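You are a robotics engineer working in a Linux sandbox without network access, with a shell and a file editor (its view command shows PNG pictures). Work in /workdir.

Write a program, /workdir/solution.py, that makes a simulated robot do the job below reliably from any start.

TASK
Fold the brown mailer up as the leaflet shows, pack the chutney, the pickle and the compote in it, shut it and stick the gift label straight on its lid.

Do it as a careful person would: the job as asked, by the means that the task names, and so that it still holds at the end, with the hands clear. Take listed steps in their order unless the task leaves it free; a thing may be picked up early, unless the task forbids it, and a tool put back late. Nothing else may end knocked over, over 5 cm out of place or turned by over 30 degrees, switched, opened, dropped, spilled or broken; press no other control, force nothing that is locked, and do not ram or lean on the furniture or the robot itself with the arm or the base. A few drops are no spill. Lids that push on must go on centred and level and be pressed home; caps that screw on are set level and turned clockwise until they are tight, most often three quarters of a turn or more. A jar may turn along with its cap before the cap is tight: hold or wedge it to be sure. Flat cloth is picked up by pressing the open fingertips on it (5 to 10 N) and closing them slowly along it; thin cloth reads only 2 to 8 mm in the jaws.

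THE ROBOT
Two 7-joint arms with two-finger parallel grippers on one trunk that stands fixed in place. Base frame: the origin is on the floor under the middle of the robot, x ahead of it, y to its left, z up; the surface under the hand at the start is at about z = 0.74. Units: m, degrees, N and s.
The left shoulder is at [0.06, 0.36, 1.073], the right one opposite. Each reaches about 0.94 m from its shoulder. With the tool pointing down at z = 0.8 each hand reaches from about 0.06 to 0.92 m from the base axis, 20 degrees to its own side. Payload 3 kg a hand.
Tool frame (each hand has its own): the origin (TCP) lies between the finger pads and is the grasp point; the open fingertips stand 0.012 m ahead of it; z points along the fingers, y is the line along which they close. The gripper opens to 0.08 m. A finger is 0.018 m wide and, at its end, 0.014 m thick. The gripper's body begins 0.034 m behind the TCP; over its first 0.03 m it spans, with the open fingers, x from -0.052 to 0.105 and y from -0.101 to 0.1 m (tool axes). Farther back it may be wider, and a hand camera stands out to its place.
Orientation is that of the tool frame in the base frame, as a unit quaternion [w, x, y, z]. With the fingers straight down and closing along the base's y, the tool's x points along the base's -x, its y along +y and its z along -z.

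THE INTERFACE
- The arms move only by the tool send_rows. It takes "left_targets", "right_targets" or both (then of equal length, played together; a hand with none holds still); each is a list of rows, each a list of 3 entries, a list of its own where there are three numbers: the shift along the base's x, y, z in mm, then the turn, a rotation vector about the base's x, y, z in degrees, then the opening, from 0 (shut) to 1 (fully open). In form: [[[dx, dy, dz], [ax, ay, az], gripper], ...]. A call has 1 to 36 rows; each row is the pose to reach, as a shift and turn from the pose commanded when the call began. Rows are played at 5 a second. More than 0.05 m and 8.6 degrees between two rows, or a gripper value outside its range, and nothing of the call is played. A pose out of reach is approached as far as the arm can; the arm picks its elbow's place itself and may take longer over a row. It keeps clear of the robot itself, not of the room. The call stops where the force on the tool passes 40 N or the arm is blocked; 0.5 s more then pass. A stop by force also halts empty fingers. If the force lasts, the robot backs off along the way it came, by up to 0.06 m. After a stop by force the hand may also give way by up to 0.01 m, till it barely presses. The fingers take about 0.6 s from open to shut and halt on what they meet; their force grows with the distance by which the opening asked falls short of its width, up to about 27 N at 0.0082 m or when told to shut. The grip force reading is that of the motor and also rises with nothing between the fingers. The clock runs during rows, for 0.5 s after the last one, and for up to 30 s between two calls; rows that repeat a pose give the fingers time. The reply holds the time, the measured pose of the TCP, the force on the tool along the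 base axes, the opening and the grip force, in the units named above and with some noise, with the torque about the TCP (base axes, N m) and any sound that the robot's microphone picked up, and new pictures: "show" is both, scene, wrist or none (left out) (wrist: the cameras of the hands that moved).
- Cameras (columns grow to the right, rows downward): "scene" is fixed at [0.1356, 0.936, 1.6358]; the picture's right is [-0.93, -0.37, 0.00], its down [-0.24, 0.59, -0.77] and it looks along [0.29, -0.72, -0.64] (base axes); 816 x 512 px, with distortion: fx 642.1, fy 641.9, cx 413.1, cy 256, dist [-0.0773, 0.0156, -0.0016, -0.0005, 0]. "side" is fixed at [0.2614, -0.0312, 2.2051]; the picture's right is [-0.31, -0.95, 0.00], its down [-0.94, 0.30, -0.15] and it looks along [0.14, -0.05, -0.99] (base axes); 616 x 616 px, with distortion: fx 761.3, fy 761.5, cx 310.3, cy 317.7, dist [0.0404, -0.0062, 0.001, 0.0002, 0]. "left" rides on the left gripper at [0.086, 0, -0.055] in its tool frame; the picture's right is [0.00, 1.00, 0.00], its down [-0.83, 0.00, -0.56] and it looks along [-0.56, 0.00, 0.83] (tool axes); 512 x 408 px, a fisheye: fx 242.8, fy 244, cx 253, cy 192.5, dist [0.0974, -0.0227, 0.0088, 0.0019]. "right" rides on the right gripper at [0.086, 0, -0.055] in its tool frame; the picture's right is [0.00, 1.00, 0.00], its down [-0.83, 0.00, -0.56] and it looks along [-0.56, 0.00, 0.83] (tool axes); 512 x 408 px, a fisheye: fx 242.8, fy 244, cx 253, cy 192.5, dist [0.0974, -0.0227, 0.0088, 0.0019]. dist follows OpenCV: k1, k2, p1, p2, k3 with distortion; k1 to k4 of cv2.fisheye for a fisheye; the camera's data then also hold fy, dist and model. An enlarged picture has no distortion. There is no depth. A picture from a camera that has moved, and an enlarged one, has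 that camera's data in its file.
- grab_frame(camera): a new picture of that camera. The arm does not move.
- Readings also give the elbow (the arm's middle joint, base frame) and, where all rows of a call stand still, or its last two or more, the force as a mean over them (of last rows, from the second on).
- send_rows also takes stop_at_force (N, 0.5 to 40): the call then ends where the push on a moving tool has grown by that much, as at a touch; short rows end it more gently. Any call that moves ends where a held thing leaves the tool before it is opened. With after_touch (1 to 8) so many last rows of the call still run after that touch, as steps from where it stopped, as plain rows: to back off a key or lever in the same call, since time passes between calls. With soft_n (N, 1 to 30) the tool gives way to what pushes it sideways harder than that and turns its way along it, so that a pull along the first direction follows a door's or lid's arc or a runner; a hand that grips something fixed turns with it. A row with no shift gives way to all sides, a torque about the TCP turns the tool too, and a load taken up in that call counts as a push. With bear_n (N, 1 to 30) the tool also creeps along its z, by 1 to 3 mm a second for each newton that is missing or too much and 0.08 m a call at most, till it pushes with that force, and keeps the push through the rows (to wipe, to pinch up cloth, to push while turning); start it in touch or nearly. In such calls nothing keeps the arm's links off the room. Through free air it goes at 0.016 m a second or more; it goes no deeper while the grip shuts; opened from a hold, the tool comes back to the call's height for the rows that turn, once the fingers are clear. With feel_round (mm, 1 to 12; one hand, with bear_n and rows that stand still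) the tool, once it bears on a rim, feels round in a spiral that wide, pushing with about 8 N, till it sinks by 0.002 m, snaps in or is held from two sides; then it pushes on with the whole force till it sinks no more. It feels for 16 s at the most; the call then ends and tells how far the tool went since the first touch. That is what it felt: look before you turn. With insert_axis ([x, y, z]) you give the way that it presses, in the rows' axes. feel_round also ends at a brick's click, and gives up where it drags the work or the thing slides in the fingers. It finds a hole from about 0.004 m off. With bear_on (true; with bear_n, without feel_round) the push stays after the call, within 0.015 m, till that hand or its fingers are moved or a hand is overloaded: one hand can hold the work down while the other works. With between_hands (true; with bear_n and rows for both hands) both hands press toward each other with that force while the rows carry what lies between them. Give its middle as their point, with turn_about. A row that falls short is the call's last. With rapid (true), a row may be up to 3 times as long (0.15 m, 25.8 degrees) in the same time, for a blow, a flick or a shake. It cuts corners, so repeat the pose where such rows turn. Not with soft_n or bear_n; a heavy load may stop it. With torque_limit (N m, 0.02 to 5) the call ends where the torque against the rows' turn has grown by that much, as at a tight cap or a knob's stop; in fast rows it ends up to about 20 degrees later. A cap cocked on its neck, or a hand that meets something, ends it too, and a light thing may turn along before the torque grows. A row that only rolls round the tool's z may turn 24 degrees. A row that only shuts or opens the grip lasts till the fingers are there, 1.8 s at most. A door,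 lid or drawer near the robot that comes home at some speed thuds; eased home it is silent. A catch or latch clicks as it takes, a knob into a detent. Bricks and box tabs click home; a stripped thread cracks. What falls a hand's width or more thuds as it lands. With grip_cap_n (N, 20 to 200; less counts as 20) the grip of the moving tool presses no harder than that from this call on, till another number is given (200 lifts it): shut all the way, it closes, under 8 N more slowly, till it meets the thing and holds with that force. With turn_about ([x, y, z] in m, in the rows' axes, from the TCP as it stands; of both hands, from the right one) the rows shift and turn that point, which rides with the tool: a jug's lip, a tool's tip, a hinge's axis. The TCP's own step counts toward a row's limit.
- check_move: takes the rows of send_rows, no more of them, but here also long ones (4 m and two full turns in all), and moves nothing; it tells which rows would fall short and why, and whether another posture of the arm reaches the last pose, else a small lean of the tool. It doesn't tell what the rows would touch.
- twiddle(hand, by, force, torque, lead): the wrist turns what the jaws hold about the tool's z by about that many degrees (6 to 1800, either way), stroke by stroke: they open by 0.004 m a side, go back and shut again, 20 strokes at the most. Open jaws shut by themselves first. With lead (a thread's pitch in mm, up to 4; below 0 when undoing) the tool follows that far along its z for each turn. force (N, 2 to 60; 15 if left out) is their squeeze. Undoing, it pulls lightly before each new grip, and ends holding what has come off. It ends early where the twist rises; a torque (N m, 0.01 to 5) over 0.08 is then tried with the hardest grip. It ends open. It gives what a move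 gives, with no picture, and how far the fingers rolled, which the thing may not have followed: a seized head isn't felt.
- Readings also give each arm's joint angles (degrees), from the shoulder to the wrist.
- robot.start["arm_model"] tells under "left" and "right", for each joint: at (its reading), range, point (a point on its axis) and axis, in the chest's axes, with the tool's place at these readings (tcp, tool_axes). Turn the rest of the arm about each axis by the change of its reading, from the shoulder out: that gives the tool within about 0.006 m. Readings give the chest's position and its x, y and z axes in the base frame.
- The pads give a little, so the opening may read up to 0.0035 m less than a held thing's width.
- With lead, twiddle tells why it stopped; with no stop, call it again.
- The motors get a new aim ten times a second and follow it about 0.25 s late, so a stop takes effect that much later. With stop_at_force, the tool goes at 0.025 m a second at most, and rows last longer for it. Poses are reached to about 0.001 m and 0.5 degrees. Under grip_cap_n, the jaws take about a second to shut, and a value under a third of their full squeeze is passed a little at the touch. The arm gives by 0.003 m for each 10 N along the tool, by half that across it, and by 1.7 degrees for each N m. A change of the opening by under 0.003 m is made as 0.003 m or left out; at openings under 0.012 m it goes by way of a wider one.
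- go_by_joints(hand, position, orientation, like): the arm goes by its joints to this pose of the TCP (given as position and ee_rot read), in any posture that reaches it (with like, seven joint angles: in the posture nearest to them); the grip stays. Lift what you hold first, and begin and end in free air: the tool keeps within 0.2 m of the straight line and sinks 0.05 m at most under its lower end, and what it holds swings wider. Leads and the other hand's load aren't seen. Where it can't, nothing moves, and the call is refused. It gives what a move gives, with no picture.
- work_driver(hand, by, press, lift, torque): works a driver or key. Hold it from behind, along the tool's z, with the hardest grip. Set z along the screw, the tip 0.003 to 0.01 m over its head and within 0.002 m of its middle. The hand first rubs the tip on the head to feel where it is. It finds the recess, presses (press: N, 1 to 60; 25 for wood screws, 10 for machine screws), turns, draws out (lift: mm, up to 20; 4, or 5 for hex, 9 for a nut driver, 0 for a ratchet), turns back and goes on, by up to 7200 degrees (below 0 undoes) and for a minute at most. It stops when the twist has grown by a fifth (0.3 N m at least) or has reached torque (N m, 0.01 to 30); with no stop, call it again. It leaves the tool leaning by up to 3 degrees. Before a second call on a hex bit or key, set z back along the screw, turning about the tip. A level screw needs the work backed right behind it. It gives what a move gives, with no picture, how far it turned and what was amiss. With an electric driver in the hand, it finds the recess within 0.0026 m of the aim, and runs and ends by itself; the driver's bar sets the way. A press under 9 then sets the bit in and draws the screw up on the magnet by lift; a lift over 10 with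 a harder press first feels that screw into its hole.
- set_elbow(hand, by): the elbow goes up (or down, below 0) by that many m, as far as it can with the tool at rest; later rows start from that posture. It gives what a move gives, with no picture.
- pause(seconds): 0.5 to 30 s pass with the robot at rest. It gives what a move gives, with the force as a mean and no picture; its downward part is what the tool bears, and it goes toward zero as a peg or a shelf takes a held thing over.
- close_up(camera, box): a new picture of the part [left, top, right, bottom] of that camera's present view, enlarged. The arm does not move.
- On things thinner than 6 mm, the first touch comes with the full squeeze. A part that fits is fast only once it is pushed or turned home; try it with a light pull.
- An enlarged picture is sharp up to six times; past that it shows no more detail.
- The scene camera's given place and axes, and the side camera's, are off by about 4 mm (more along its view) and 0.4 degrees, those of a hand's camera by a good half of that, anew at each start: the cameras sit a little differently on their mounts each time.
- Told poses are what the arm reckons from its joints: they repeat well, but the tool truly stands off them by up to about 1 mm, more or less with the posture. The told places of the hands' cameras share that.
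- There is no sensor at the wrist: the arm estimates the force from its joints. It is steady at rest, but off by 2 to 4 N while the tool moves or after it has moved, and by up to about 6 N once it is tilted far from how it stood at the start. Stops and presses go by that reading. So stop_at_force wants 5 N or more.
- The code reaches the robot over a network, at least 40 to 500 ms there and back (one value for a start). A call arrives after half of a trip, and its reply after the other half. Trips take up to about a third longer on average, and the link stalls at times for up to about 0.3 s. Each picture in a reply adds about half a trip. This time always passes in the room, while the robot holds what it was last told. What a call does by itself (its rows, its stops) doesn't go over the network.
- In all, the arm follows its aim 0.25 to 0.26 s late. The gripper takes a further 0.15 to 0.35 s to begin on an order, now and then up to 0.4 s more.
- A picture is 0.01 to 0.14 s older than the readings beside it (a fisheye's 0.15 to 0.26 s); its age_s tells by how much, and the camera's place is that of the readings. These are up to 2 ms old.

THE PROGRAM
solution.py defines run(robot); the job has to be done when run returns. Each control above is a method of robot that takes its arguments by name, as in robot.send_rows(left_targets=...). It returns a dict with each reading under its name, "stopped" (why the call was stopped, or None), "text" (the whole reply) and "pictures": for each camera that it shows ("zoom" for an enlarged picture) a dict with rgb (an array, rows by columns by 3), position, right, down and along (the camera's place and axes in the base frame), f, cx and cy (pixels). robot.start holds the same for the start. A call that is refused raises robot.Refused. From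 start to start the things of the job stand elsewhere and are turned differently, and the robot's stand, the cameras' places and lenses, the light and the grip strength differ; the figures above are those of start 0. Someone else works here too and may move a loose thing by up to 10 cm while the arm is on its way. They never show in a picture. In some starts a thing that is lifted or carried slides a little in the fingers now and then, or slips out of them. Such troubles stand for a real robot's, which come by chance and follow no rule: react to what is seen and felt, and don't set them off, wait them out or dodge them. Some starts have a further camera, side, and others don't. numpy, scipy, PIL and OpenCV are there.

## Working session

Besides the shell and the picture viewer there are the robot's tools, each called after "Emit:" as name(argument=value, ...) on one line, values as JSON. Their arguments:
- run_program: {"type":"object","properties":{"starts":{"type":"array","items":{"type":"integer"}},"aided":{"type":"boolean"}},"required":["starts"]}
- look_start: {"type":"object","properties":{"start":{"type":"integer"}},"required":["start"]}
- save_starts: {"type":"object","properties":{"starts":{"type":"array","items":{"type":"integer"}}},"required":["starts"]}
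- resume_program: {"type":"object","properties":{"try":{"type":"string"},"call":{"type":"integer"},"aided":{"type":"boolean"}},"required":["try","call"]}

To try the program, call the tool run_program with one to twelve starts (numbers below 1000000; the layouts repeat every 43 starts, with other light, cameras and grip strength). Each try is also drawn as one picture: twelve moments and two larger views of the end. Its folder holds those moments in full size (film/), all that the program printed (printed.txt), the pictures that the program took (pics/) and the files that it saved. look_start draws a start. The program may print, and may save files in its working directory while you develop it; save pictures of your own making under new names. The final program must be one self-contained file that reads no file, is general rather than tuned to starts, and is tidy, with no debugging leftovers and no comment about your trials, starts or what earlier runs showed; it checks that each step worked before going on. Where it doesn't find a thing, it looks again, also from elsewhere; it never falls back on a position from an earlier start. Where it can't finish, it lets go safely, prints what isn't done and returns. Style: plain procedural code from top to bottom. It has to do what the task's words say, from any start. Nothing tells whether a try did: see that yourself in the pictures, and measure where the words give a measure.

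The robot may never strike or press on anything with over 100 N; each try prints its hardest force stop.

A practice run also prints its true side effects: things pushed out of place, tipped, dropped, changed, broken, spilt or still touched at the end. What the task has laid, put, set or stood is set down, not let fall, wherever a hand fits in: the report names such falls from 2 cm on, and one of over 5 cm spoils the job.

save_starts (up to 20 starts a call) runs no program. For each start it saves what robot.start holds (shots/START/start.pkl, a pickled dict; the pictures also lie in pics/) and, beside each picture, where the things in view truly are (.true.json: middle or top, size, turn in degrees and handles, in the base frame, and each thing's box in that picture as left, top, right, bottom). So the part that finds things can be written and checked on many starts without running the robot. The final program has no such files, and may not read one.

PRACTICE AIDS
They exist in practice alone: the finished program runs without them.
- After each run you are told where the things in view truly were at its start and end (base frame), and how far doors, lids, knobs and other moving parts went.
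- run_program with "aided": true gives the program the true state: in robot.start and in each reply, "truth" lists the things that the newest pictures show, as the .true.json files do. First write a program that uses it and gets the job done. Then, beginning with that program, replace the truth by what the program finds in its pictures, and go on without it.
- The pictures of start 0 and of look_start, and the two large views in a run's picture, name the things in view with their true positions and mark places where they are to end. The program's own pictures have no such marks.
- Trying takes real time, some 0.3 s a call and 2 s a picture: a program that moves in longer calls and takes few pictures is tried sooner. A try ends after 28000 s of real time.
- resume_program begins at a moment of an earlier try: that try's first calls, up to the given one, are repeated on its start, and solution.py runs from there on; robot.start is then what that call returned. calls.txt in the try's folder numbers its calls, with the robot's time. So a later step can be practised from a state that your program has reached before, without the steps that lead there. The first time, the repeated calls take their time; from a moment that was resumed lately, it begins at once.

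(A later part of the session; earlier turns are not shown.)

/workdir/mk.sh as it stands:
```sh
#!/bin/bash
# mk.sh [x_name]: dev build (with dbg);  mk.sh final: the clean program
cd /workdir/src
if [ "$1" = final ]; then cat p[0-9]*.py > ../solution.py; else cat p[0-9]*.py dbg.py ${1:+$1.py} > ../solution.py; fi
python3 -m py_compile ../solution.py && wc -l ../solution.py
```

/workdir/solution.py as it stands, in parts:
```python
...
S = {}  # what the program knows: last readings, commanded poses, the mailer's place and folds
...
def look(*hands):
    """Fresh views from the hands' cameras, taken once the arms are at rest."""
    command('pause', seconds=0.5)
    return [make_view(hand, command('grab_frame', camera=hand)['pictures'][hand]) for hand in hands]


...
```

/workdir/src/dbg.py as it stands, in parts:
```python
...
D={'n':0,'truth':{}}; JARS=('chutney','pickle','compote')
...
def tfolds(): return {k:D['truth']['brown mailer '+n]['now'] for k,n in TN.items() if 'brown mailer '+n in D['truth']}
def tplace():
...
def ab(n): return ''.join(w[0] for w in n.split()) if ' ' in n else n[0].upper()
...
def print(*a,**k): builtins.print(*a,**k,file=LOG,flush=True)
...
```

Emit:
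run_program(starts=[460,463,464,465,466,468,469,470,472])

```text
start 460: the program ran to its end; ended at 865 s after 543 calls; force stops 1, the hardest at 40 N; side effects: none; picture: runs/133_start460/film.png
truly, at the start (base frame, m): brown mailer middle [0.521, -0.065, 0.741], turned -110.0 degrees; chutney middle [0.454, 0.236, 0.762], turned 97.0 degrees; brown mailer inside top [0.525, -0.066, 0.743], turned -110.0 degrees; pickle middle [0.559, 0.243, 0.762], turned 6.0 degrees; compote middle [0.804, 0.139, 0.762], turned -55.0 degrees; gift label middle [0.71, -0.456, 0.815], turned -115.0 degrees; brown mailer left inner wall middle [0.595, 0.14, 0.741], turned to 0.0 degrees (shut 90.0, open 0.0); brown mailer right wall top middle [0.46, -0.235, 0.741], turned to 0.0 degrees (shut 90.0, open 0.0); brown mailer right inner wall middle [0.447, -0.27, 0.741], turned to 0.0 degrees (shut 90.0, open 0.0); brown mailer right outer wall middle [0.473, -0.199, 0.741], turned to 0.0 degrees (shut 90.0, open 0.0); brown mailer left wall top middle [0.583, 0.105, 0.741], turned to 0.0 degrees (shut 90.0, open 0.0); brown mailer right back ear middle [0.569, -0.226, 0.741], turned to 0.0 degrees (shut 90.0, open 0.0); brown mailer left front ear middle [0.473, 0.096, 0.741], turned to -0.0 degrees (shut 90.0, open 0.0); brown mailer left outer wall middle [0.57, 0.07, 0.741], turned to 0.0 degrees (shut 90.0, open 0.0); brown mailer right front ear middle [0.382, -0.158, 0.741], turned to -0.0 degrees (shut 90.0, open 0.0); brown mailer right lid wing middle [0.669, -0.249, 0.741], turned to 0.0 degrees (shut 90.0, open 0.0)
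truly, at the end (base frame, m): brown mailer middle [0.477, 0.028, 0.741], turned -86.0 degrees; chutney middle [0.506, 0.034, 0.765], turned 101.0 degrees; brown mailer inside top [0.481, 0.028, 0.743], turned -86.0 degrees; pickle middle [0.444, 0.083, 0.765], turned 14.0 degrees; compote middle [0.454, -0.005, 0.765], turned -49.0 degrees; gift label middle [0.482, 0.008, 0.81], turned -86.0 degrees; brown mailer lid middle [0.478, 0.028, 0.808], turned to 91.5 degrees (shut 90.0, open 0.0); brown mailer left wall top middle [0.469, 0.133, 0.811], turned to 84.6 degrees (shut 90.0, open 0.0); brown mailer back wall middle [0.543, 0.033, 0.776], turned to 90.5 degrees (shut 90.0, open 0.0); brown mailer right wall top middle [0.485, -0.077, 0.811], turned to 87.9 degrees (shut 90.0, open 0.0); brown mailer left lid wing middle [0.47, 0.123, 0.782], turned to 93.5 degrees (shut 90.0, open 0.0); brown mailer right lid wing middle [0.485, -0.066, 0.782], turned to 95.9 degrees (shut 90.0, open 0.0); brown mailer tuck flap middle [0.413, 0.023, 0.775], turned to 88.1 degrees (shut 90.0, open 0.0); brown mailer front wall middle [0.41, 0.023, 0.776], turned to 89.4 degrees (shut 90.0, open 0.0); brown mailer left inner wall middle [0.469, 0.129, 0.777], turned to 94.8 degrees (shut 90.0, open 0.0); brown mailer right inner wall middle [0.485, -0.073, 0.777], turned to 91.5 degrees (shut 90.0, open 0.0)
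truly, parts that move: brown mailer left inner wall turns from 90 (shut) to 0 (open) degrees: 0 at the start, 0 to 140.2 on the way, 94.8 at the end; brown mailer right wall top turns from 90 (shut) to 0 (open) degrees: 0 at the start, -0.2 to 89.4 on the way, 87.9 at the end; brown mailer right inner wall turns from 90 (shut) to 0 (open) degrees: 0 at the start, 0 to 139.8 on the way, 91.5 at the end; brown mailer right outer wall turns from 90 (shut) to 0 (open) degrees: 0 at the start, 0 to 90.4 on the way, 89.6 at the end; brown mailer left wall top turns from 90 (shut) to 0 (open) degrees: 0 at the start, -0.4 to 88.5 on the way, 84.6 at the end; brown mailer right back ear turns from 90 (shut) to 0 (open) degrees: 0 at the start, 0 to 172 on the way, 89.6 at the end; brown mailer left front ear turns from 90 (shut) to 0 (open) degrees: -0 at the start, -0 to 172 on the way, 89.6 at the end; brown mailer left outer wall turns from 90 (shut) to 0 (open) degrees: 0 at the start, 0 to 90.4 on the way, 89.6 at the end
The mailer is folded, packed, shut and labelled.

start 463: the program ran to its end; ended at 912 s after 529 calls; force stops 1, the hardest at 40 N; side effects: none; picture: runs/133_start463/film.png
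truly, at the start (base frame, m): brown mailer middle [0.388, 0.074, 0.741], turned -96.0 degrees; chutney middle [0.561, 0.222, 0.762], turned -155.0 degrees; brown mailer inside top [0.392, 0.074, 0.743], turned -96.0 degrees; pickle middle [0.333, 0.402, 0.762], turned -29.0 degrees; compote middle [0.577, 0.329, 0.762], turned 109.0 degrees; gift label middle [0.487, -0.341, 0.815], turned -63.0 degrees; brown mailer left inner wall middle [0.412, 0.291, 0.741], turned to 0.0 degrees (shut 90.0, open 0.0); brown mailer left wall top middle [0.408, 0.254, 0.741], turned to 0.0 degrees (shut 90.0, open 0.0); brown mailer right back ear middle [0.472, -0.071, 0.741], turned to 0.0 degrees (shut 90.0, open 0.0); brown mailer left back ear middle [0.502, 0.197, 0.741], turned to 0.0 degrees (shut 90.0, open 0.0); brown mailer right lid wing middle [0.575, -0.07, 0.741], turned to 0.0 degrees (shut 90.0, open 0.0); brown mailer left outer wall middle [0.404, 0.216, 0.741], turned to 0.0 degrees (shut 90.0, open 0.0); brown mailer left lid wing middle [0.602, 0.174, 0.741], turned to 0.0 degrees (shut 90.0, open 0.0); brown mailer right wall top middle [0.368, -0.106, 0.741], turned to 0.0 degrees (shut 90.0, open 0.0); brown mailer right outer wall middle [0.372, -0.068, 0.741], turned to 0.0 degrees (shut 90.0, open 0.0); brown mailer right inner wall middle [0.364, -0.143, 0.741], turned to 0.0 degrees (shut 90.0, open 0.0)
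truly, at the end (base frame, m): brown mailer middle [0.461, 0.033, 0.741], turned -90.0 degrees; chutney middle [0.49, 0.037, 0.765], turned -155.0 degrees; brown mailer inside top [0.465, 0.033, 0.743], turned -90.0 degrees; pickle middle [0.436, 0.091, 0.765], turned -26.0 degrees; compote middle [0.438, 0.003, 0.765], turned 114.0 degrees; gift label middle [0.462, 0.013, 0.81], turned -90.0 degrees; brown mailer lid middle [0.462, 0.033, 0.808], turned to 91.5 degrees (shut 90.0, open 0.0); brown mailer back wall middle [0.527, 0.033, 0.776], turned to 90.6 degrees (shut 90.0, open 0.0); brown mailer left wall top middle [0.46, 0.138, 0.811], turned to 87.2 degrees (shut 90.0, open 0.0); brown mailer right wall top middle [0.461, -0.073, 0.811], turned to 85.0 degrees (shut 90.0, open 0.0); brown mailer left lid wing middle [0.461, 0.129, 0.782], turned to 92.1 degrees (shut 90.0, open 0.0); brown mailer right lid wing middle [0.462, -0.065, 0.782], turned to 89.2 degrees (shut 90.0, open 0.0); brown mailer tuck flap middle [0.397, 0.032, 0.775], turned to 88.1 degrees (shut 90.0, open 0.0); brown mailer front wall middle [0.394, 0.032, 0.776], turned to 89.4 degrees (shut 90.0, open 0.0); brown mailer left inner wall middle [0.46, 0.134, 0.777], turned to 92.2 degrees (shut 90.0, open 0.0); brown mailer right inner wall middle [0.461, -0.069, 0.777], turned to 94.3 degrees (shut 90.0, open 0.0)
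truly, parts that move: brown mailer left inner wall turns from 90 (shut) to 0 (open) degrees: 0 at the start, 0 to 139.9 on the way, 92.2 at the end; brown mailer left wall top turns from 90 (shut) to 0 (open) degrees: 0 at the start, -0.3 to 89.7 on the way, 87.2 at the end; brown mailer right back ear turns from 90 (shut) to 0 (open) degrees: 0 at the start, 0 to 172 on the way, 89.6 at the end; brown mailer left back ear turns from 90 (shut) to 0 (open) degrees: 0 at the start, 0 to 172 on the way, 89.6 at the end; brown mailer right lid wing turns from 90 (shut) to 0 (open) degrees: 0 at the start, -9.9 to 172 on the way, 89.2 at the end; brown mailer left outer wall turns from 90 (shut) to 0 (open) degrees: 0 at the start, 0 to 90.4 on the way, 89.6 at the end; brown mailer left lid wing turns from 90 (shut) to 0 (open) degrees: 0 at the start, -2 to 172 on the way, 92.1 at the end; brown mailer right wall top turns from 90 (shut) to 0 (open) degrees: 0 at the start, -2.6 to 88.4 on the way, 85 at the end
The mailer is folded, packed, shut and labelled.

start 464: the program ran to its end; ended at 873 s after 554 calls; force stops 0; side effects: none; picture: runs/133_start464/film.png
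truly, at the start (base frame, m): brown mailer middle [0.423, -0.053, 0.741], turned -82.0 degrees; chutney middle [0.399, 0.23, 0.762], turned -2.0 degrees; brown mailer inside top [0.427, -0.053, 0.743], turned -82.0 degrees; pickle middle [0.618, 0.228, 0.762], turned 157.0 degrees; compote middle [0.443, 0.306, 0.762], turned -19.0 degrees; gift label middle [0.643, -0.432, 0.815], turned -125.0 degrees; brown mailer right lid wing middle [0.64, -0.146, 0.741], turned to 0.0 degrees (shut 90.0, open 0.0); brown mailer right back ear middle [0.541, -0.173, 0.741], turned to 0.0 degrees (shut 90.0, open 0.0); brown mailer left back ear middle [0.502, 0.095, 0.741], turned to 0.0 degrees (shut 90.0, open 0.0); brown mailer left inner wall middle [0.392, 0.163, 0.741], turned to 0.0 degrees (shut 90.0, open 0.0); brown mailer left lid wing middle [0.605, 0.097, 0.741], turned to 0.0 degrees (shut 90.0, open 0.0); brown mailer left wall top middle [0.397, 0.126, 0.741], turned to 0.0 degrees (shut 90.0, open 0.0); brown mailer lid middle [0.621, -0.025, 0.741], turned to -0.0 degrees (shut 90.0, open 0.0); brown mailer left outer wall middle [0.402, 0.088, 0.741], turned to 0.0 degrees (shut 90.0, open 0.0); brown mailer back wall middle [0.523, -0.039, 0.741], turned to -0.0 degrees (shut 90.0, open 0.0); brown mailer right outer wall middle [0.443, -0.195, 0.741], turned to 0.0 degrees (shut 90.0, open 0.0)
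truly, at the end (base frame, m): brown mailer middle [0.452, 0.004, 0.741], turned -87.0 degrees; chutney middle [0.479, 0.008, 0.765], turned 2.0 degrees; brown mailer inside top [0.456, 0.004, 0.743], turned -87.0 degrees; pickle middle [0.422, 0.06, 0.765], turned 159.0 degrees; compote middle [0.43, -0.029, 0.765], turned -6.0 degrees; gift label middle [0.457, -0.016, 0.81], turned -87.0 degrees; brown mailer lid middle [0.453, 0.004, 0.808], turned to 91.5 degrees (shut 90.0, open 0.0); brown mailer back wall middle [0.519, 0.008, 0.776], turned to 90.6 degrees (shut 90.0, open 0.0); brown mailer left wall top middle [0.446, 0.109, 0.811], turned to 86.0 degrees (shut 90.0, open 0.0); brown mailer right wall top middle [0.458, -0.101, 0.811], turned to 88.0 degrees (shut 90.0, open 0.0); brown mailer right lid wing middle [0.458, -0.089, 0.782], turned to 99.1 degrees (shut 90.0, open 0.0); brown mailer left lid wing middle [0.448, 0.1, 0.782], turned to 92.3 degrees (shut 90.0, open 0.0); brown mailer tuck flap middle [0.389, 0.001, 0.775], turned to 88.1 degrees (shut 90.0, open 0.0); brown mailer front wall middle [0.386, 0.0, 0.776], turned to 89.4 degrees (shut 90.0, open 0.0); brown mailer left inner wall middle [0.447, 0.105, 0.777], turned to 93.4 degrees (shut 90.0, open 0.0); brown mailer right inner wall middle [0.458, -0.097, 0.777], turned to 91.4 degrees (shut 90.0, open 0.0)
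truly, parts that move: brown mailer right lid wing turns from 90 (shut) to 0 (open) degrees: 0 at the start, -7.9 to 172 on the way, 99.1 at the end; brown mailer right back ear turns from 90 (shut) to 0 (open) degrees: 0 at the start, 0 to 172 on the way, 89.6 at the end; brown mailer left back ear turns from 90 (shut) to 0 (open) degrees: 0 at the start, 0 to 172 on the way, 89.6 at the end; brown mailer left inner wall turns from 90 (shut) to 0 (open) degrees: 0 at the start, 0 to 140.6 on the way, 93.4 at the end; brown mailer left lid wing turns from 90 (shut) to 0 (open) degrees: 0 at the start, -2.9 to 172 on the way, 92.3 at the end; brown mailer left wall top turns from 90 (shut) to 0 (open) degrees: 0 at the start, -0.3 to 88.9 on the way, 86 at the end; brown mailer lid turns from 90 (shut) to 0 (open) degrees: -0 at the start, -1.3 to 91.5 on the way, 91.5 at the end; brown mailer left outer wall turns from 90 (shut) to 0 (open) degrees: 0 at the start, 0 to 90.4 on the way, 89.6 at the end
The mailer is folded, packed, shut and labelled.

start 465: the program ran to its end; ended at 866 s after 546 calls; force stops 1, the hardest at 40 N; side effects: none; picture: runs/133_start465/film.png
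truly, at the start (base frame, m): brown mailer middle [0.566, -0.125, 0.741], turned -126.0 degrees; chutney middle [0.436, 0.218, 0.762], turned 133.0 degrees; brown mailer inside top [0.569, -0.127, 0.743], turned -126.0 degrees; pickle middle [0.571, 0.211, 0.762], turned 96.0 degrees; compote middle [0.66, 0.201, 0.762], turned 37.0 degrees; gift label middle [0.661, -0.456, 0.815], turned -119.0 degrees; brown mailer right wall top middle [0.459, -0.271, 0.741], turned to 0.0 degrees (shut 90.0, open 0.0); brown mailer right outer wall middle [0.482, -0.24, 0.741], turned to 0.0 degrees (shut 90.0, open 0.0); brown mailer right inner wall middle [0.437, -0.301, 0.741], turned to 0.0 degrees (shut 90.0, open 0.0); brown mailer right back ear middle [0.567, -0.293, 0.741], turned to 0.0 degrees (shut 90.0, open 0.0); brown mailer right front ear middle [0.406, -0.175, 0.741], turned to -0.0 degrees (shut 90.0, open 0.0); brown mailer back wall middle [0.648, -0.185, 0.741], turned to -0.0 degrees (shut 90.0, open 0.0); brown mailer right lid wing middle [0.656, -0.343, 0.741], turned to 0.0 degrees (shut 90.0, open 0.0); brown mailer front wall middle [0.485, -0.065, 0.741], turned to 0.0 degrees (shut 90.0, open 0.0); brown mailer lid middle [0.728, -0.244, 0.741], turned to -0.0 degrees (shut 90.0, open 0.0); label feeder middle [0.684, -0.468, 0.777], turned -119.0 degrees
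truly, at the end (base frame, m): brown mailer middle [0.463, 0.015, 0.741], turned -87.0 degrees; chutney middle [0.491, 0.02, 0.765], turned 134.0 degrees; brown mailer inside top [0.467, 0.016, 0.743], turned -87.0 degrees; pickle middle [0.437, 0.073, 0.765], turned 115.0 degrees; compote middle [0.441, -0.015, 0.765], turned 40.0 degrees; gift label middle [0.467, -0.005, 0.81], turned -87.0 degrees; brown mailer lid middle [0.464, 0.015, 0.808], turned to 91.5 degrees (shut 90.0, open 0.0); brown mailer back wall middle [0.529, 0.018, 0.776], turned to 90.6 degrees (shut 90.0, open 0.0); brown mailer left wall top middle [0.458, 0.12, 0.811], turned to 86.4 degrees (shut 90.0, open 0.0); brown mailer right wall top middle [0.468, -0.09, 0.811], turned to 87.6 degrees (shut 90.0, open 0.0); brown mailer left lid wing middle [0.46, 0.111, 0.782], turned to 93.7 degrees (shut 90.0, open 0.0); brown mailer right lid wing middle [0.468, -0.082, 0.782], turned to 89.2 degrees (shut 90.0, open 0.0); brown mailer tuck flap middle [0.4, 0.012, 0.775], turned to 88.1 degrees (shut 90.0, open 0.0); brown mailer front wall middle [0.396, 0.012, 0.776], turned to 89.4 degrees (shut 90.0, open 0.0); brown mailer left inner wall middle [0.459, 0.117, 0.777], turned to 93.0 degrees (shut 90.0, open 0.0); brown mailer right inner wall middle [0.468, -0.086, 0.777], turned to 91.8 degrees (shut 90.0, open 0.0)
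truly, parts that move: brown mailer right wall top turns from 90 (shut) to 0 (open) degrees: 0 at the start, -0.4 to 88.9 on the way, 87.6 at the end; brown mailer right outer wall turns from 90 (shut) to 0 (open) degrees: 0 at the start, 0 to 90.4 on the way, 89.6 at the end; brown mailer right inner wall turns from 90 (shut) to 0 (open) degrees: 0 at the start, 0 to 140.1 on the way, 91.8 at the end; brown mailer right back ear turns from 90 (shut) to 0 (open) degrees: 0 at the start, 0 to 172 on the way, 89.6 at the end; brown mailer right front ear turns from 90 (shut) to 0 (open) degrees: -0 at the start, -0 to 172 on the way, 89.6 at the end; brown mailer back wall turns from 90 (shut) to 0 (open) degrees: -0 at the start, -0 to 92 on the way, 90.6 at the end; brown mailer right lid wing turns from 90 (shut) to 0 (open) degrees: 0 at the start, -0.3 to 172 on the way, 89.2 at the end; brown mailer front wall turns from 90 (shut) to 0 (open) degrees: 0 at the start, 0 to 91.1 on the way, 89.4 at the end
The mailer is folded, packed, shut and labelled.

start 466: the program ran to its end; ended at 903 s after 532 calls; force stops 3, the hardest at 40 N; side effects: none; picture: runs/133_start466/film.png
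truly, at the start (base frame, m): brown mailer middle [0.482, -0.032, 0.741], turned -115.0 degrees; chutney middle [0.46, 0.279, 0.762], turned 100.0 degrees; brown mailer inside top [0.486, -0.034, 0.743], turned -115.0 degrees; pickle middle [0.58, 0.298, 0.762], turned 52.0 degrees; compote middle [0.676, 0.214, 0.762], turned -153.0 degrees; gift label middle [0.678, -0.351, 0.815], turned -112.0 degrees; brown mailer back wall middle [0.574, -0.075, 0.741], turned to -0.0 degrees (shut 90.0, open 0.0); brown mailer right back ear middle [0.516, -0.197, 0.741], turned to 0.0 degrees (shut 90.0, open 0.0); brown mailer right lid wing middle [0.614, -0.228, 0.741], turned to 0.0 degrees (shut 90.0, open 0.0); brown mailer lid middle [0.664, -0.116, 0.741], turned to -0.0 degrees (shut 90.0, open 0.0); brown mailer right outer wall middle [0.422, -0.162, 0.741], turned to 0.0 degrees (shut 90.0, open 0.0); brown mailer right wall top middle [0.406, -0.197, 0.741], turned to 0.0 degrees (shut 90.0, open 0.0); brown mailer right inner wall middle [0.391, -0.23, 0.741], turned to 0.0 degrees (shut 90.0, open 0.0); brown mailer left back ear middle [0.629, 0.049, 0.741], turned to 0.0 degrees (shut 90.0, open 0.0); brown mailer tuck flap middle [0.751, -0.156, 0.741], turned to -0.0 degrees (shut 90.0, open 0.0); brown mailer right front ear middle [0.335, -0.113, 0.741], turned to -0.0 degrees (shut 90.0, open 0.0)
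truly, at the end (base frame, m): brown mailer middle [0.472, 0.019, 0.741], turned -87.0 degrees; chutney middle [0.5, 0.021, 0.765], turned 100.0 degrees; brown mailer inside top [0.476, 0.019, 0.743], turned -87.0 degrees; pickle middle [0.443, 0.073, 0.765], turned 53.0 degrees; compote middle [0.449, -0.015, 0.765], turned -150.0 degrees; gift label middle [0.476, -0.002, 0.81], turned -88.0 degrees; brown mailer lid middle [0.473, 0.019, 0.808], turned to 91.5 degrees (shut 90.0, open 0.0); brown mailer back wall middle [0.539, 0.022, 0.776], turned to 90.5 degrees (shut 90.0, open 0.0); brown mailer right wall top middle [0.477, -0.086, 0.811], turned to 87.6 degrees (shut 90.0, open 0.0); brown mailer left wall top middle [0.468, 0.124, 0.811], turned to 87.2 degrees (shut 90.0, open 0.0); brown mailer right lid wing middle [0.477, -0.074, 0.782], turned to 97.4 degrees (shut 90.0, open 0.0); brown mailer left lid wing middle [0.469, 0.114, 0.782], turned to 93.7 degrees (shut 90.0, open 0.0); brown mailer tuck flap middle [0.409, 0.016, 0.775], turned to 88.1 degrees (shut 90.0, open 0.0); brown mailer front wall middle [0.406, 0.016, 0.776], turned to 89.4 degrees (shut 90.0, open 0.0); brown mailer right inner wall middle [0.477, -0.082, 0.777], turned to 91.8 degrees (shut 90.0, open 0.0); brown mailer left inner wall middle [0.468, 0.12, 0.777], turned to 92.2 degrees (shut 90.0, open 0.0)
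truly, parts that move: brown mailer back wall turns from 90 (shut) to 0 (open) degrees: -0 at the start, -0 to 91.4 on the way, 90.5 at the end; brown mailer right back ear turns from 90 (shut) to 0 (open) degrees: 0 at the start, 0 to 172 on the way, 89.6 at the end; brown mailer right lid wing turns from 90 (shut) to 0 (open) degrees: 0 at the start, -6 to 172 on the way, 97.4 at the end; brown mailer lid turns from 90 (shut) to 0 (open) degrees: -0 at the start, -1.3 to 91.5 on the way, 91.5 at the end; brown mailer right outer wall turns from 90 (shut) to 0 (open) degrees: 0 at the start, 0 to 90.4 on the way, 89.6 at the end; brown mailer right wall top turns from 90 (shut) to 0 (open) degrees: 0 at the start, -0.4 to 89 on the way, 87.6 at the end; brown mailer right inner wall turns from 90 (shut) to 0 (open) degrees: 0 at the start, 0 to 139.8 on the way, 91.8 at the end; brown mailer left back ear turns from 90 (shut) to 0 (open) degrees: 0 at the start, 0 to 172 on the way, 89.6 at the end
The mailer is folded, packed, shut and labelled.

start 468: the program ran to its end; ended at 879 s after 542 calls; force stops 1, the hardest at 40 N; side effects: none; picture: runs/133_start468/film.png
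truly, at the start (base frame, m): brown mailer middle [0.429, -0.021, 0.741], turned -81.0 degrees; chutney middle [0.461, 0.395, 0.762], turned 144.0 degrees; brown mailer inside top [0.433, -0.02, 0.743], turned -81.0 degrees; pickle middle [0.658, 0.345, 0.762], turned -121.0 degrees; compote middle [0.543, 0.298, 0.762], turned -58.0 degrees; gift label middle [0.594, -0.354, 0.815], turned -83.0 degrees; brown mailer right back ear middle [0.549, -0.138, 0.741], turned to 0.0 degrees (shut 90.0, open 0.0); brown mailer right outer wall middle [0.452, -0.162, 0.741], turned to 0.0 degrees (shut 90.0, open 0.0); brown mailer right wall top middle [0.458, -0.199, 0.741], turned to 0.0 degrees (shut 90.0, open 0.0); brown mailer right inner wall middle [0.464, -0.236, 0.741], turned to 0.0 degrees (shut 90.0, open 0.0); brown mailer back wall middle [0.528, -0.004, 0.741], turned to -0.0 degrees (shut 90.0, open 0.0); brown mailer right front ear middle [0.352, -0.17, 0.741], turned to -0.0 degrees (shut 90.0, open 0.0); brown mailer right lid wing middle [0.647, -0.11, 0.741], turned to 0.0 degrees (shut 90.0, open 0.0); brown mailer lid middle [0.626, 0.012, 0.741], turned to -0.0 degrees (shut 90.0, open 0.0); brown mailer front wall middle [0.329, -0.037, 0.741], turned to 0.0 degrees (shut 90.0, open 0.0); label feeder middle [0.619, -0.351, 0.777], turned -83.0 degrees
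truly, at the end (base frame, m): brown mailer middle [0.459, 0.033, 0.741], turned -91.0 degrees; chutney middle [0.486, 0.036, 0.765], turned 142.0 degrees; brown mailer inside top [0.463, 0.033, 0.743], turned -91.0 degrees; pickle middle [0.434, 0.09, 0.765], turned -135.0 degrees; compote middle [0.435, 0.002, 0.765], turned -58.0 degrees; gift label middle [0.46, 0.011, 0.81], turned -91.0 degrees; brown mailer lid middle [0.46, 0.033, 0.808], turned to 91.5 degrees (shut 90.0, open 0.0); brown mailer back wall middle [0.525, 0.032, 0.776], turned to 90.6 degrees (shut 90.0, open 0.0); brown mailer right wall top middle [0.458, -0.072, 0.811], turned to 85.8 degrees (shut 90.0, open 0.0); brown mailer left wall top middle [0.46, 0.138, 0.811], turned to 87.0 degrees (shut 90.0, open 0.0); brown mailer left lid wing middle [0.461, 0.128, 0.782], turned to 94.7 degrees (shut 90.0, open 0.0); brown mailer right lid wing middle [0.459, -0.065, 0.782], turned to 89.2 degrees (shut 90.0, open 0.0); brown mailer tuck flap middle [0.396, 0.034, 0.775], turned to 88.1 degrees (shut 90.0, open 0.0); brown mailer front wall middle [0.392, 0.034, 0.776], turned to 89.4 degrees (shut 90.0, open 0.0); brown mailer right inner wall middle [0.458, -0.069, 0.777], turned to 93.5 degrees (shut 90.0, open 0.0); brown mailer left inner wall middle [0.46, 0.134, 0.777], turned to 92.4 degrees (shut 90.0, open 0.0)
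truly, parts that move: brown mailer right back ear turns from 90 (shut) to 0 (open) degrees: 0 at the start, 0 to 172 on the way, 89.6 at the end; brown mailer right outer wall turns from 90 (shut) to 0 (open) degrees: 0 at the start, 0 to 90.4 on the way, 89.6 at the end; brown mailer right wall top turns from 90 (shut) to 0 (open) degrees: 0 at the start, -2.6 to 88.8 on the way, 85.8 at the end; brown mailer right inner wall turns from 90 (shut) to 0 (open) degrees: 0 at the start, 0 to 140.1 on the way, 93.5 at the end; brown mailer back wall turns from 90 (shut) to 0 (open) degrees: -0 at the start, -0 to 92 on the way, 90.6 at the end; brown mailer right front ear turns from 90 (shut) to 0 (open) degrees: -0 at the start, -0 to 172 on the way, 89.6 at the end; brown mailer right lid wing turns from 90 (shut) to 0 (open) degrees: 0 at the start, -6.8 to 172 on the way, 89.2 at the end; brown mailer lid turns from 90 (shut) to 0 (open) degrees: -0 at the start, -0.9 to 91.5 on the way, 91.5 at the end
The mailer is folded, packed, shut and labelled.

start 469: the program ran to its end; ended at 976 s after 550 calls; force stops 2, the hardest at 40 N; side effects: none; picture: runs/133_start469/film.png
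truly, at the start (base frame, m): brown mailer middle [0.375, 0.004, 0.741], turned -86.0 degrees; chutney middle [0.351, 0.335, 0.762], turned -130.0 degrees; brown mailer inside top [0.379, 0.005, 0.743], turned -86.0 degrees; pickle middle [0.497, 0.373, 0.762], turned 150.0 degrees; compote middle [0.583, 0.249, 0.762], turned -122.0 degrees; gift label middle [0.6, -0.307, 0.815], turned -51.0 degrees; brown mailer right back ear middle [0.484, -0.124, 0.741], turned to 0.0 degrees (shut 90.0, open 0.0); brown mailer back wall middle [0.476, 0.011, 0.741], turned to -0.0 degrees (shut 90.0, open 0.0); brown mailer right lid wing middle [0.585, -0.105, 0.741], turned to 0.0 degrees (shut 90.0, open 0.0); brown mailer lid middle [0.575, 0.018, 0.741], turned to -0.0 degrees (shut 90.0, open 0.0); brown mailer right outer wall middle [0.385, -0.138, 0.741], turned to 0.0 degrees (shut 90.0, open 0.0); brown mailer right wall top middle [0.388, -0.176, 0.741], turned to 0.0 degrees (shut 90.0, open 0.0); brown mailer right inner wall middle [0.39, -0.213, 0.741], turned to 0.0 degrees (shut 90.0, open 0.0); brown mailer left inner wall middle [0.361, 0.222, 0.741], turned to 0.0 degrees (shut 90.0, open 0.0); brown mailer left back ear middle [0.466, 0.146, 0.741], turned to 0.0 degrees (shut 90.0, open 0.0); brown mailer tuck flap middle [0.671, 0.024, 0.741], turned to -0.0 degrees (shut 90.0, open 0.0)
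truly, at the end (base frame, m): brown mailer middle [0.466, 0.028, 0.741], turned -90.0 degrees; chutney middle [0.494, 0.032, 0.765], turned -111.0 degrees; brown mailer inside top [0.47, 0.028, 0.743], turned -90.0 degrees; pickle middle [0.442, 0.089, 0.765], turned 134.0 degrees; compote middle [0.443, -0.002, 0.765], turned -121.0 degrees; gift label middle [0.468, 0.009, 0.81], turned -90.0 degrees; brown mailer lid middle [0.467, 0.028, 0.808], turned to 91.5 degrees (shut 90.0, open 0.0); brown mailer back wall middle [0.532, 0.028, 0.776], turned to 90.6 degrees (shut 90.0, open 0.0); brown mailer left wall top middle [0.467, 0.133, 0.811], turned to 86.4 degrees (shut 90.0, open 0.0); brown mailer right wall top middle [0.466, -0.077, 0.811], turned to 86.4 degrees (shut 90.0, open 0.0); brown mailer left lid wing middle [0.467, 0.123, 0.782], turned to 93.6 degrees (shut 90.0, open 0.0); brown mailer right lid wing middle [0.467, -0.067, 0.782], turned to 94.9 degrees (shut 90.0, open 0.0); brown mailer tuck flap middle [0.403, 0.028, 0.775], turned to 88.1 degrees (shut 90.0, open 0.0); brown mailer front wall middle [0.399, 0.028, 0.776], turned to 89.4 degrees (shut 90.0, open 0.0); brown mailer left inner wall middle [0.467, 0.129, 0.777], turned to 93.0 degrees (shut 90.0, open 0.0); brown mailer right inner wall middle [0.466, -0.074, 0.777], turned to 93.0 degrees (shut 90.0, open 0.0)
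truly, parts that move: brown mailer right back ear turns from 90 (shut) to 0 (open) degrees: 0 at the start, 0 to 172 on the way, 89.6 at the end; brown mailer back wall turns from 90 (shut) to 0 (open) degrees: -0 at the start, -0 to 92 on the way, 90.6 at the end; brown mailer right lid wing turns from 90 (shut) to 0 (open) degrees: 0 at the start, -5.6 to 172 on the way, 94.9 at the end; brown mailer lid turns from 90 (shut) to 0 (open) degrees: -0 at the start, -1.5 to 91.5 on the way, 91.5 at the end; brown mailer right outer wall turns from 90 (shut) to 0 (open) degrees: 0 at the start, 0 to 90.4 on the way, 89.6 at the end; brown mailer right wall top turns from 90 (shut) to 0 (open) degrees: 0 at the start, -0.3 to 89.3 on the way, 86.4 at the end; brown mailer right inner wall turns from 90 (shut) to 0 (open) degrees: 0 at the start, 0 to 140.2 on the way, 93 at the end; brown mailer left inner wall turns from 90 (shut) to 0 (open) degrees: 0 at the start, 0 to 139.7 on the way, 93 at the end
The mailer is folded, packed, shut and labelled.

start 470: the program ran to its end; ended at 882 s after 530 calls; force stops 0; side effects: none; picture: runs/133_start470/film.png
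truly, at the start (base frame, m): brown mailer middle [0.464, -0.079, 0.741], turned -70.0 degrees; chutney middle [0.343, 0.246, 0.762], turned -74.0 degrees; brown mailer inside top [0.467, -0.077, 0.743], turned -70.0 degrees; pickle middle [0.569, 0.244, 0.762], turned -76.0 degrees; compote middle [0.428, 0.229, 0.762], turned -105.0 degrees; gift label middle [0.516, -0.438, 0.815], turned -111.0 degrees; brown mailer right back ear middle [0.603, -0.172, 0.741], turned to 0.0 degrees (shut 90.0, open 0.0); brown mailer right lid wing middle [0.695, -0.126, 0.741], turned to 0.0 degrees (shut 90.0, open 0.0); brown mailer right wall top middle [0.525, -0.249, 0.741], turned to 0.0 degrees (shut 90.0, open 0.0); brown mailer right inner wall middle [0.538, -0.284, 0.741], turned to 0.0 degrees (shut 90.0, open 0.0); brown mailer right outer wall middle [0.512, -0.213, 0.741], turned to 0.0 degrees (shut 90.0, open 0.0); brown mailer left lid wing middle [0.611, 0.106, 0.741], turned to 0.0 degrees (shut 90.0, open 0.0); brown mailer back wall middle [0.559, -0.044, 0.741], turned to -0.0 degrees (shut 90.0, open 0.0); brown mailer left back ear middle [0.511, 0.082, 0.741], turned to 0.0 degrees (shut 90.0, open 0.0); brown mailer lid middle [0.652, -0.01, 0.741], turned to -0.0 degrees (shut 90.0, open 0.0); label feeder middle [0.541, -0.447, 0.777], turned -111.0 degrees
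truly, at the end (base frame, m): brown mailer middle [0.456, 0.034, 0.741], turned -92.0 degrees; chutney middle [0.483, 0.037, 0.765], turned -75.0 degrees; brown mailer inside top [0.46, 0.034, 0.743], turned -92.0 degrees; pickle middle [0.432, 0.092, 0.765], turned -92.0 degrees; compote middle [0.43, 0.005, 0.765], turned -105.0 degrees; gift label middle [0.457, 0.013, 0.81], turned -92.0 degrees; brown mailer lid middle [0.456, 0.034, 0.808], turned to 91.5 degrees (shut 90.0, open 0.0); brown mailer back wall middle [0.522, 0.032, 0.776], turned to 90.6 degrees (shut 90.0, open 0.0); brown mailer right wall top middle [0.452, -0.071, 0.811], turned to 86.9 degrees (shut 90.0, open 0.0); brown mailer left wall top middle [0.459, 0.139, 0.811], turned to 85.9 degrees (shut 90.0, open 0.0); brown mailer left lid wing middle [0.459, 0.13, 0.782], turned to 93.2 degrees (shut 90.0, open 0.0); brown mailer right lid wing middle [0.453, -0.063, 0.782], turned to 89.2 degrees (shut 90.0, open 0.0); brown mailer tuck flap middle [0.392, 0.036, 0.775], turned to 88.1 degrees (shut 90.0, open 0.0); brown mailer front wall middle [0.389, 0.036, 0.776], turned to 89.4 degrees (shut 90.0, open 0.0); brown mailer right inner wall middle [0.452, -0.067, 0.777], turned to 92.5 degrees (shut 90.0, open 0.0); brown mailer left inner wall middle [0.459, 0.136, 0.777], turned to 93.5 degrees (shut 90.0, open 0.0)
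truly, parts that move: brown mailer right back ear turns from 90 (shut) to 0 (open) degrees: 0 at the start, 0 to 172 on the way, 89.6 at the end; brown mailer right lid wing turns from 90 (shut) to 0 (open) degrees: 0 at the start, -7.6 to 172 on the way, 89.2 at the end; brown mailer right wall top turns from 90 (shut) to 0 (open) degrees: 0 at the start, -0.2 to 89.5 on the way, 86.9 at the end; brown mailer right inner wall turns from 90 (shut) to 0 (open) degrees: 0 at the start, 0 to 139.9 on the way, 92.5 at the end; brown mailer right outer wall turns from 90 (shut) to 0 (open) degrees: 0 at the start, 0 to 90.4 on the way, 89.6 at the end; brown mailer left lid wing turns from 90 (shut) to 0 (open) degrees: 0 at the start, -2.8 to 172 on the way, 93.2 at the end; brown mailer back wall turns from 90 (shut) to 0 (open) degrees: -0 at the start, -0 to 92 on the way, 90.6 at the end; brown mailer left back ear turns from 90 (shut) to 0 (open) degrees: 0 at the start, 0 to 172 on the way, 89.6 at the end
The mailer is folded, packed, shut and labelled.

start 472: the program ran to its end; ended at 895 s after 512 calls; force stops 0; side effects: none; picture: runs/133_start472/film.png
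truly, at the start (base frame, m): brown mailer middle [0.456, -0.021, 0.741], turned -107.0 degrees; chutney middle [0.355, 0.181, 0.762], turned -75.0 degrees; brown mailer inside top [0.46, -0.022, 0.743], turned -107.0 degrees; pickle middle [0.477, 0.326, 0.762], turned -30.0 degrees; compote middle [0.605, 0.325, 0.762], turned -82.0 degrees; gift label middle [0.705, -0.343, 0.815], turned -115.0 degrees; brown mailer left inner wall middle [0.519, 0.188, 0.741], turned to 0.0 degrees (shut 90.0, open 0.0); brown mailer left wall top middle [0.508, 0.152, 0.741], turned to 0.0 degrees (shut 90.0, open 0.0); brown mailer left front ear middle [0.399, 0.137, 0.741], turned to -0.0 degrees (shut 90.0, open 0.0); brown mailer left outer wall middle [0.497, 0.116, 0.741], turned to 0.0 degrees (shut 90.0, open 0.0); brown mailer right lid wing middle [0.613, -0.197, 0.741], turned to 0.0 degrees (shut 90.0, open 0.0); brown mailer lid middle [0.648, -0.079, 0.741], turned to -0.0 degrees (shut 90.0, open 0.0); brown mailer right back ear middle [0.512, -0.179, 0.741], turned to 0.0 degrees (shut 90.0, open 0.0); brown mailer back wall middle [0.553, -0.05, 0.741], turned to -0.0 degrees (shut 90.0, open 0.0); brown mailer tuck flap middle [0.74, -0.106, 0.741], turned to -0.0 degrees (shut 90.0, open 0.0); brown mailer left back ear middle [0.59, 0.08, 0.741], turned to 0.0 degrees (shut 90.0, open 0.0)
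truly, at the end (base frame, m): brown mailer middle [0.467, 0.019, 0.741], turned -87.0 degrees; chutney middle [0.498, 0.024, 0.765], turned -71.0 degrees; brown mailer inside top [0.471, 0.019, 0.743], turned -87.0 degrees; pickle middle [0.441, 0.076, 0.765], turned -25.0 degrees; compote middle [0.446, -0.013, 0.765], turned -79.0 degrees; gift label middle [0.469, -0.002, 0.81], turned -88.0 degrees; brown mailer lid middle [0.468, 0.019, 0.808], turned to 91.5 degrees (shut 90.0, open 0.0); brown mailer back wall middle [0.533, 0.023, 0.776], turned to 90.6 degrees (shut 90.0, open 0.0); brown mailer right wall top middle [0.473, -0.086, 0.811], turned to 88.0 degrees (shut 90.0, open 0.0); brown mailer left wall top middle [0.462, 0.124, 0.811], turned to 85.7 degrees (shut 90.0, open 0.0); brown mailer left lid wing middle [0.463, 0.114, 0.782], turned to 94.8 degrees (shut 90.0, open 0.0); brown mailer right lid wing middle [0.473, -0.076, 0.782], turned to 94.1 degrees (shut 90.0, open 0.0); brown mailer tuck flap middle [0.404, 0.016, 0.775], turned to 88.1 degrees (shut 90.0, open 0.0); brown mailer front wall middle [0.4, 0.016, 0.776], turned to 89.4 degrees (shut 90.0, open 0.0); brown mailer left inner wall middle [0.462, 0.121, 0.777], turned to 93.6 degrees (shut 90.0, open 0.0); brown mailer right inner wall middle [0.472, -0.082, 0.777], turned to 91.4 degrees (shut 90.0, open 0.0)
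truly, parts that move: brown mailer left inner wall turns from 90 (shut) to 0 (open) degrees: 0 at the start, 0 to 140.2 on the way, 93.6 at the end; brown mailer left wall top turns from 90 (shut) to 0 (open) degrees: 0 at the start, -0.3 to 89.3 on the way, 85.7 at the end; brown mailer left front ear turns from 90 (shut) to 0 (open) degrees: -0 at the start, -0 to 172 on the way, 89.6 at the end; brown mailer left outer wall turns from 90 (shut) to 0 (open) degrees: 0 at the start, 0 to 90.4 on the way, 89.6 at the end; brown mailer right lid wing turns from 90 (shut) to 0 (open) degrees: 0 at the start, -7.6 to 172 on the way, 94.1 at the end; brown mailer lid turns from 90 (shut) to 0 (open) degrees: -0 at the start, -1.1 to 91.5 on the way, 91.5 at the end; brown mailer right back ear turns from 90 (shut) to 0 (open) degrees: 0 at the start, 0 to 172 on the way, 89.6 at the end; brown mailer back wall turns from 90 (shut) to 0 (open) degrees: -0 at the start, -0 to 92 on the way, 90.6 at the end
The mailer is folded, packed, shut and labelled.
```

```bash
cd /workdir && cp solution.py final_v16.py.txt
cat > src/x_wing.py <<'E'
_sw = straighten_wing
def straighten_wing():
    def say(tag):
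        tf = tfolds(); tp = tplace()
        print('  WING', D['n'], tag, 'err', None if tp is None else (tp - S['place']).round(1),
              {ab(k): round(v, 1) for k, v in tf.items() if k in ('lid', 'tuck', 'right wing', 'left wing', 'back')},
              'tilt', D['truth'].get('brown mailer', {}).get('tilt'))
    look('right'); say('before')
    _sw()
    look('right'); say('after')
E
./mk.sh x_wing
```

```text
1768 ../solution.py
```

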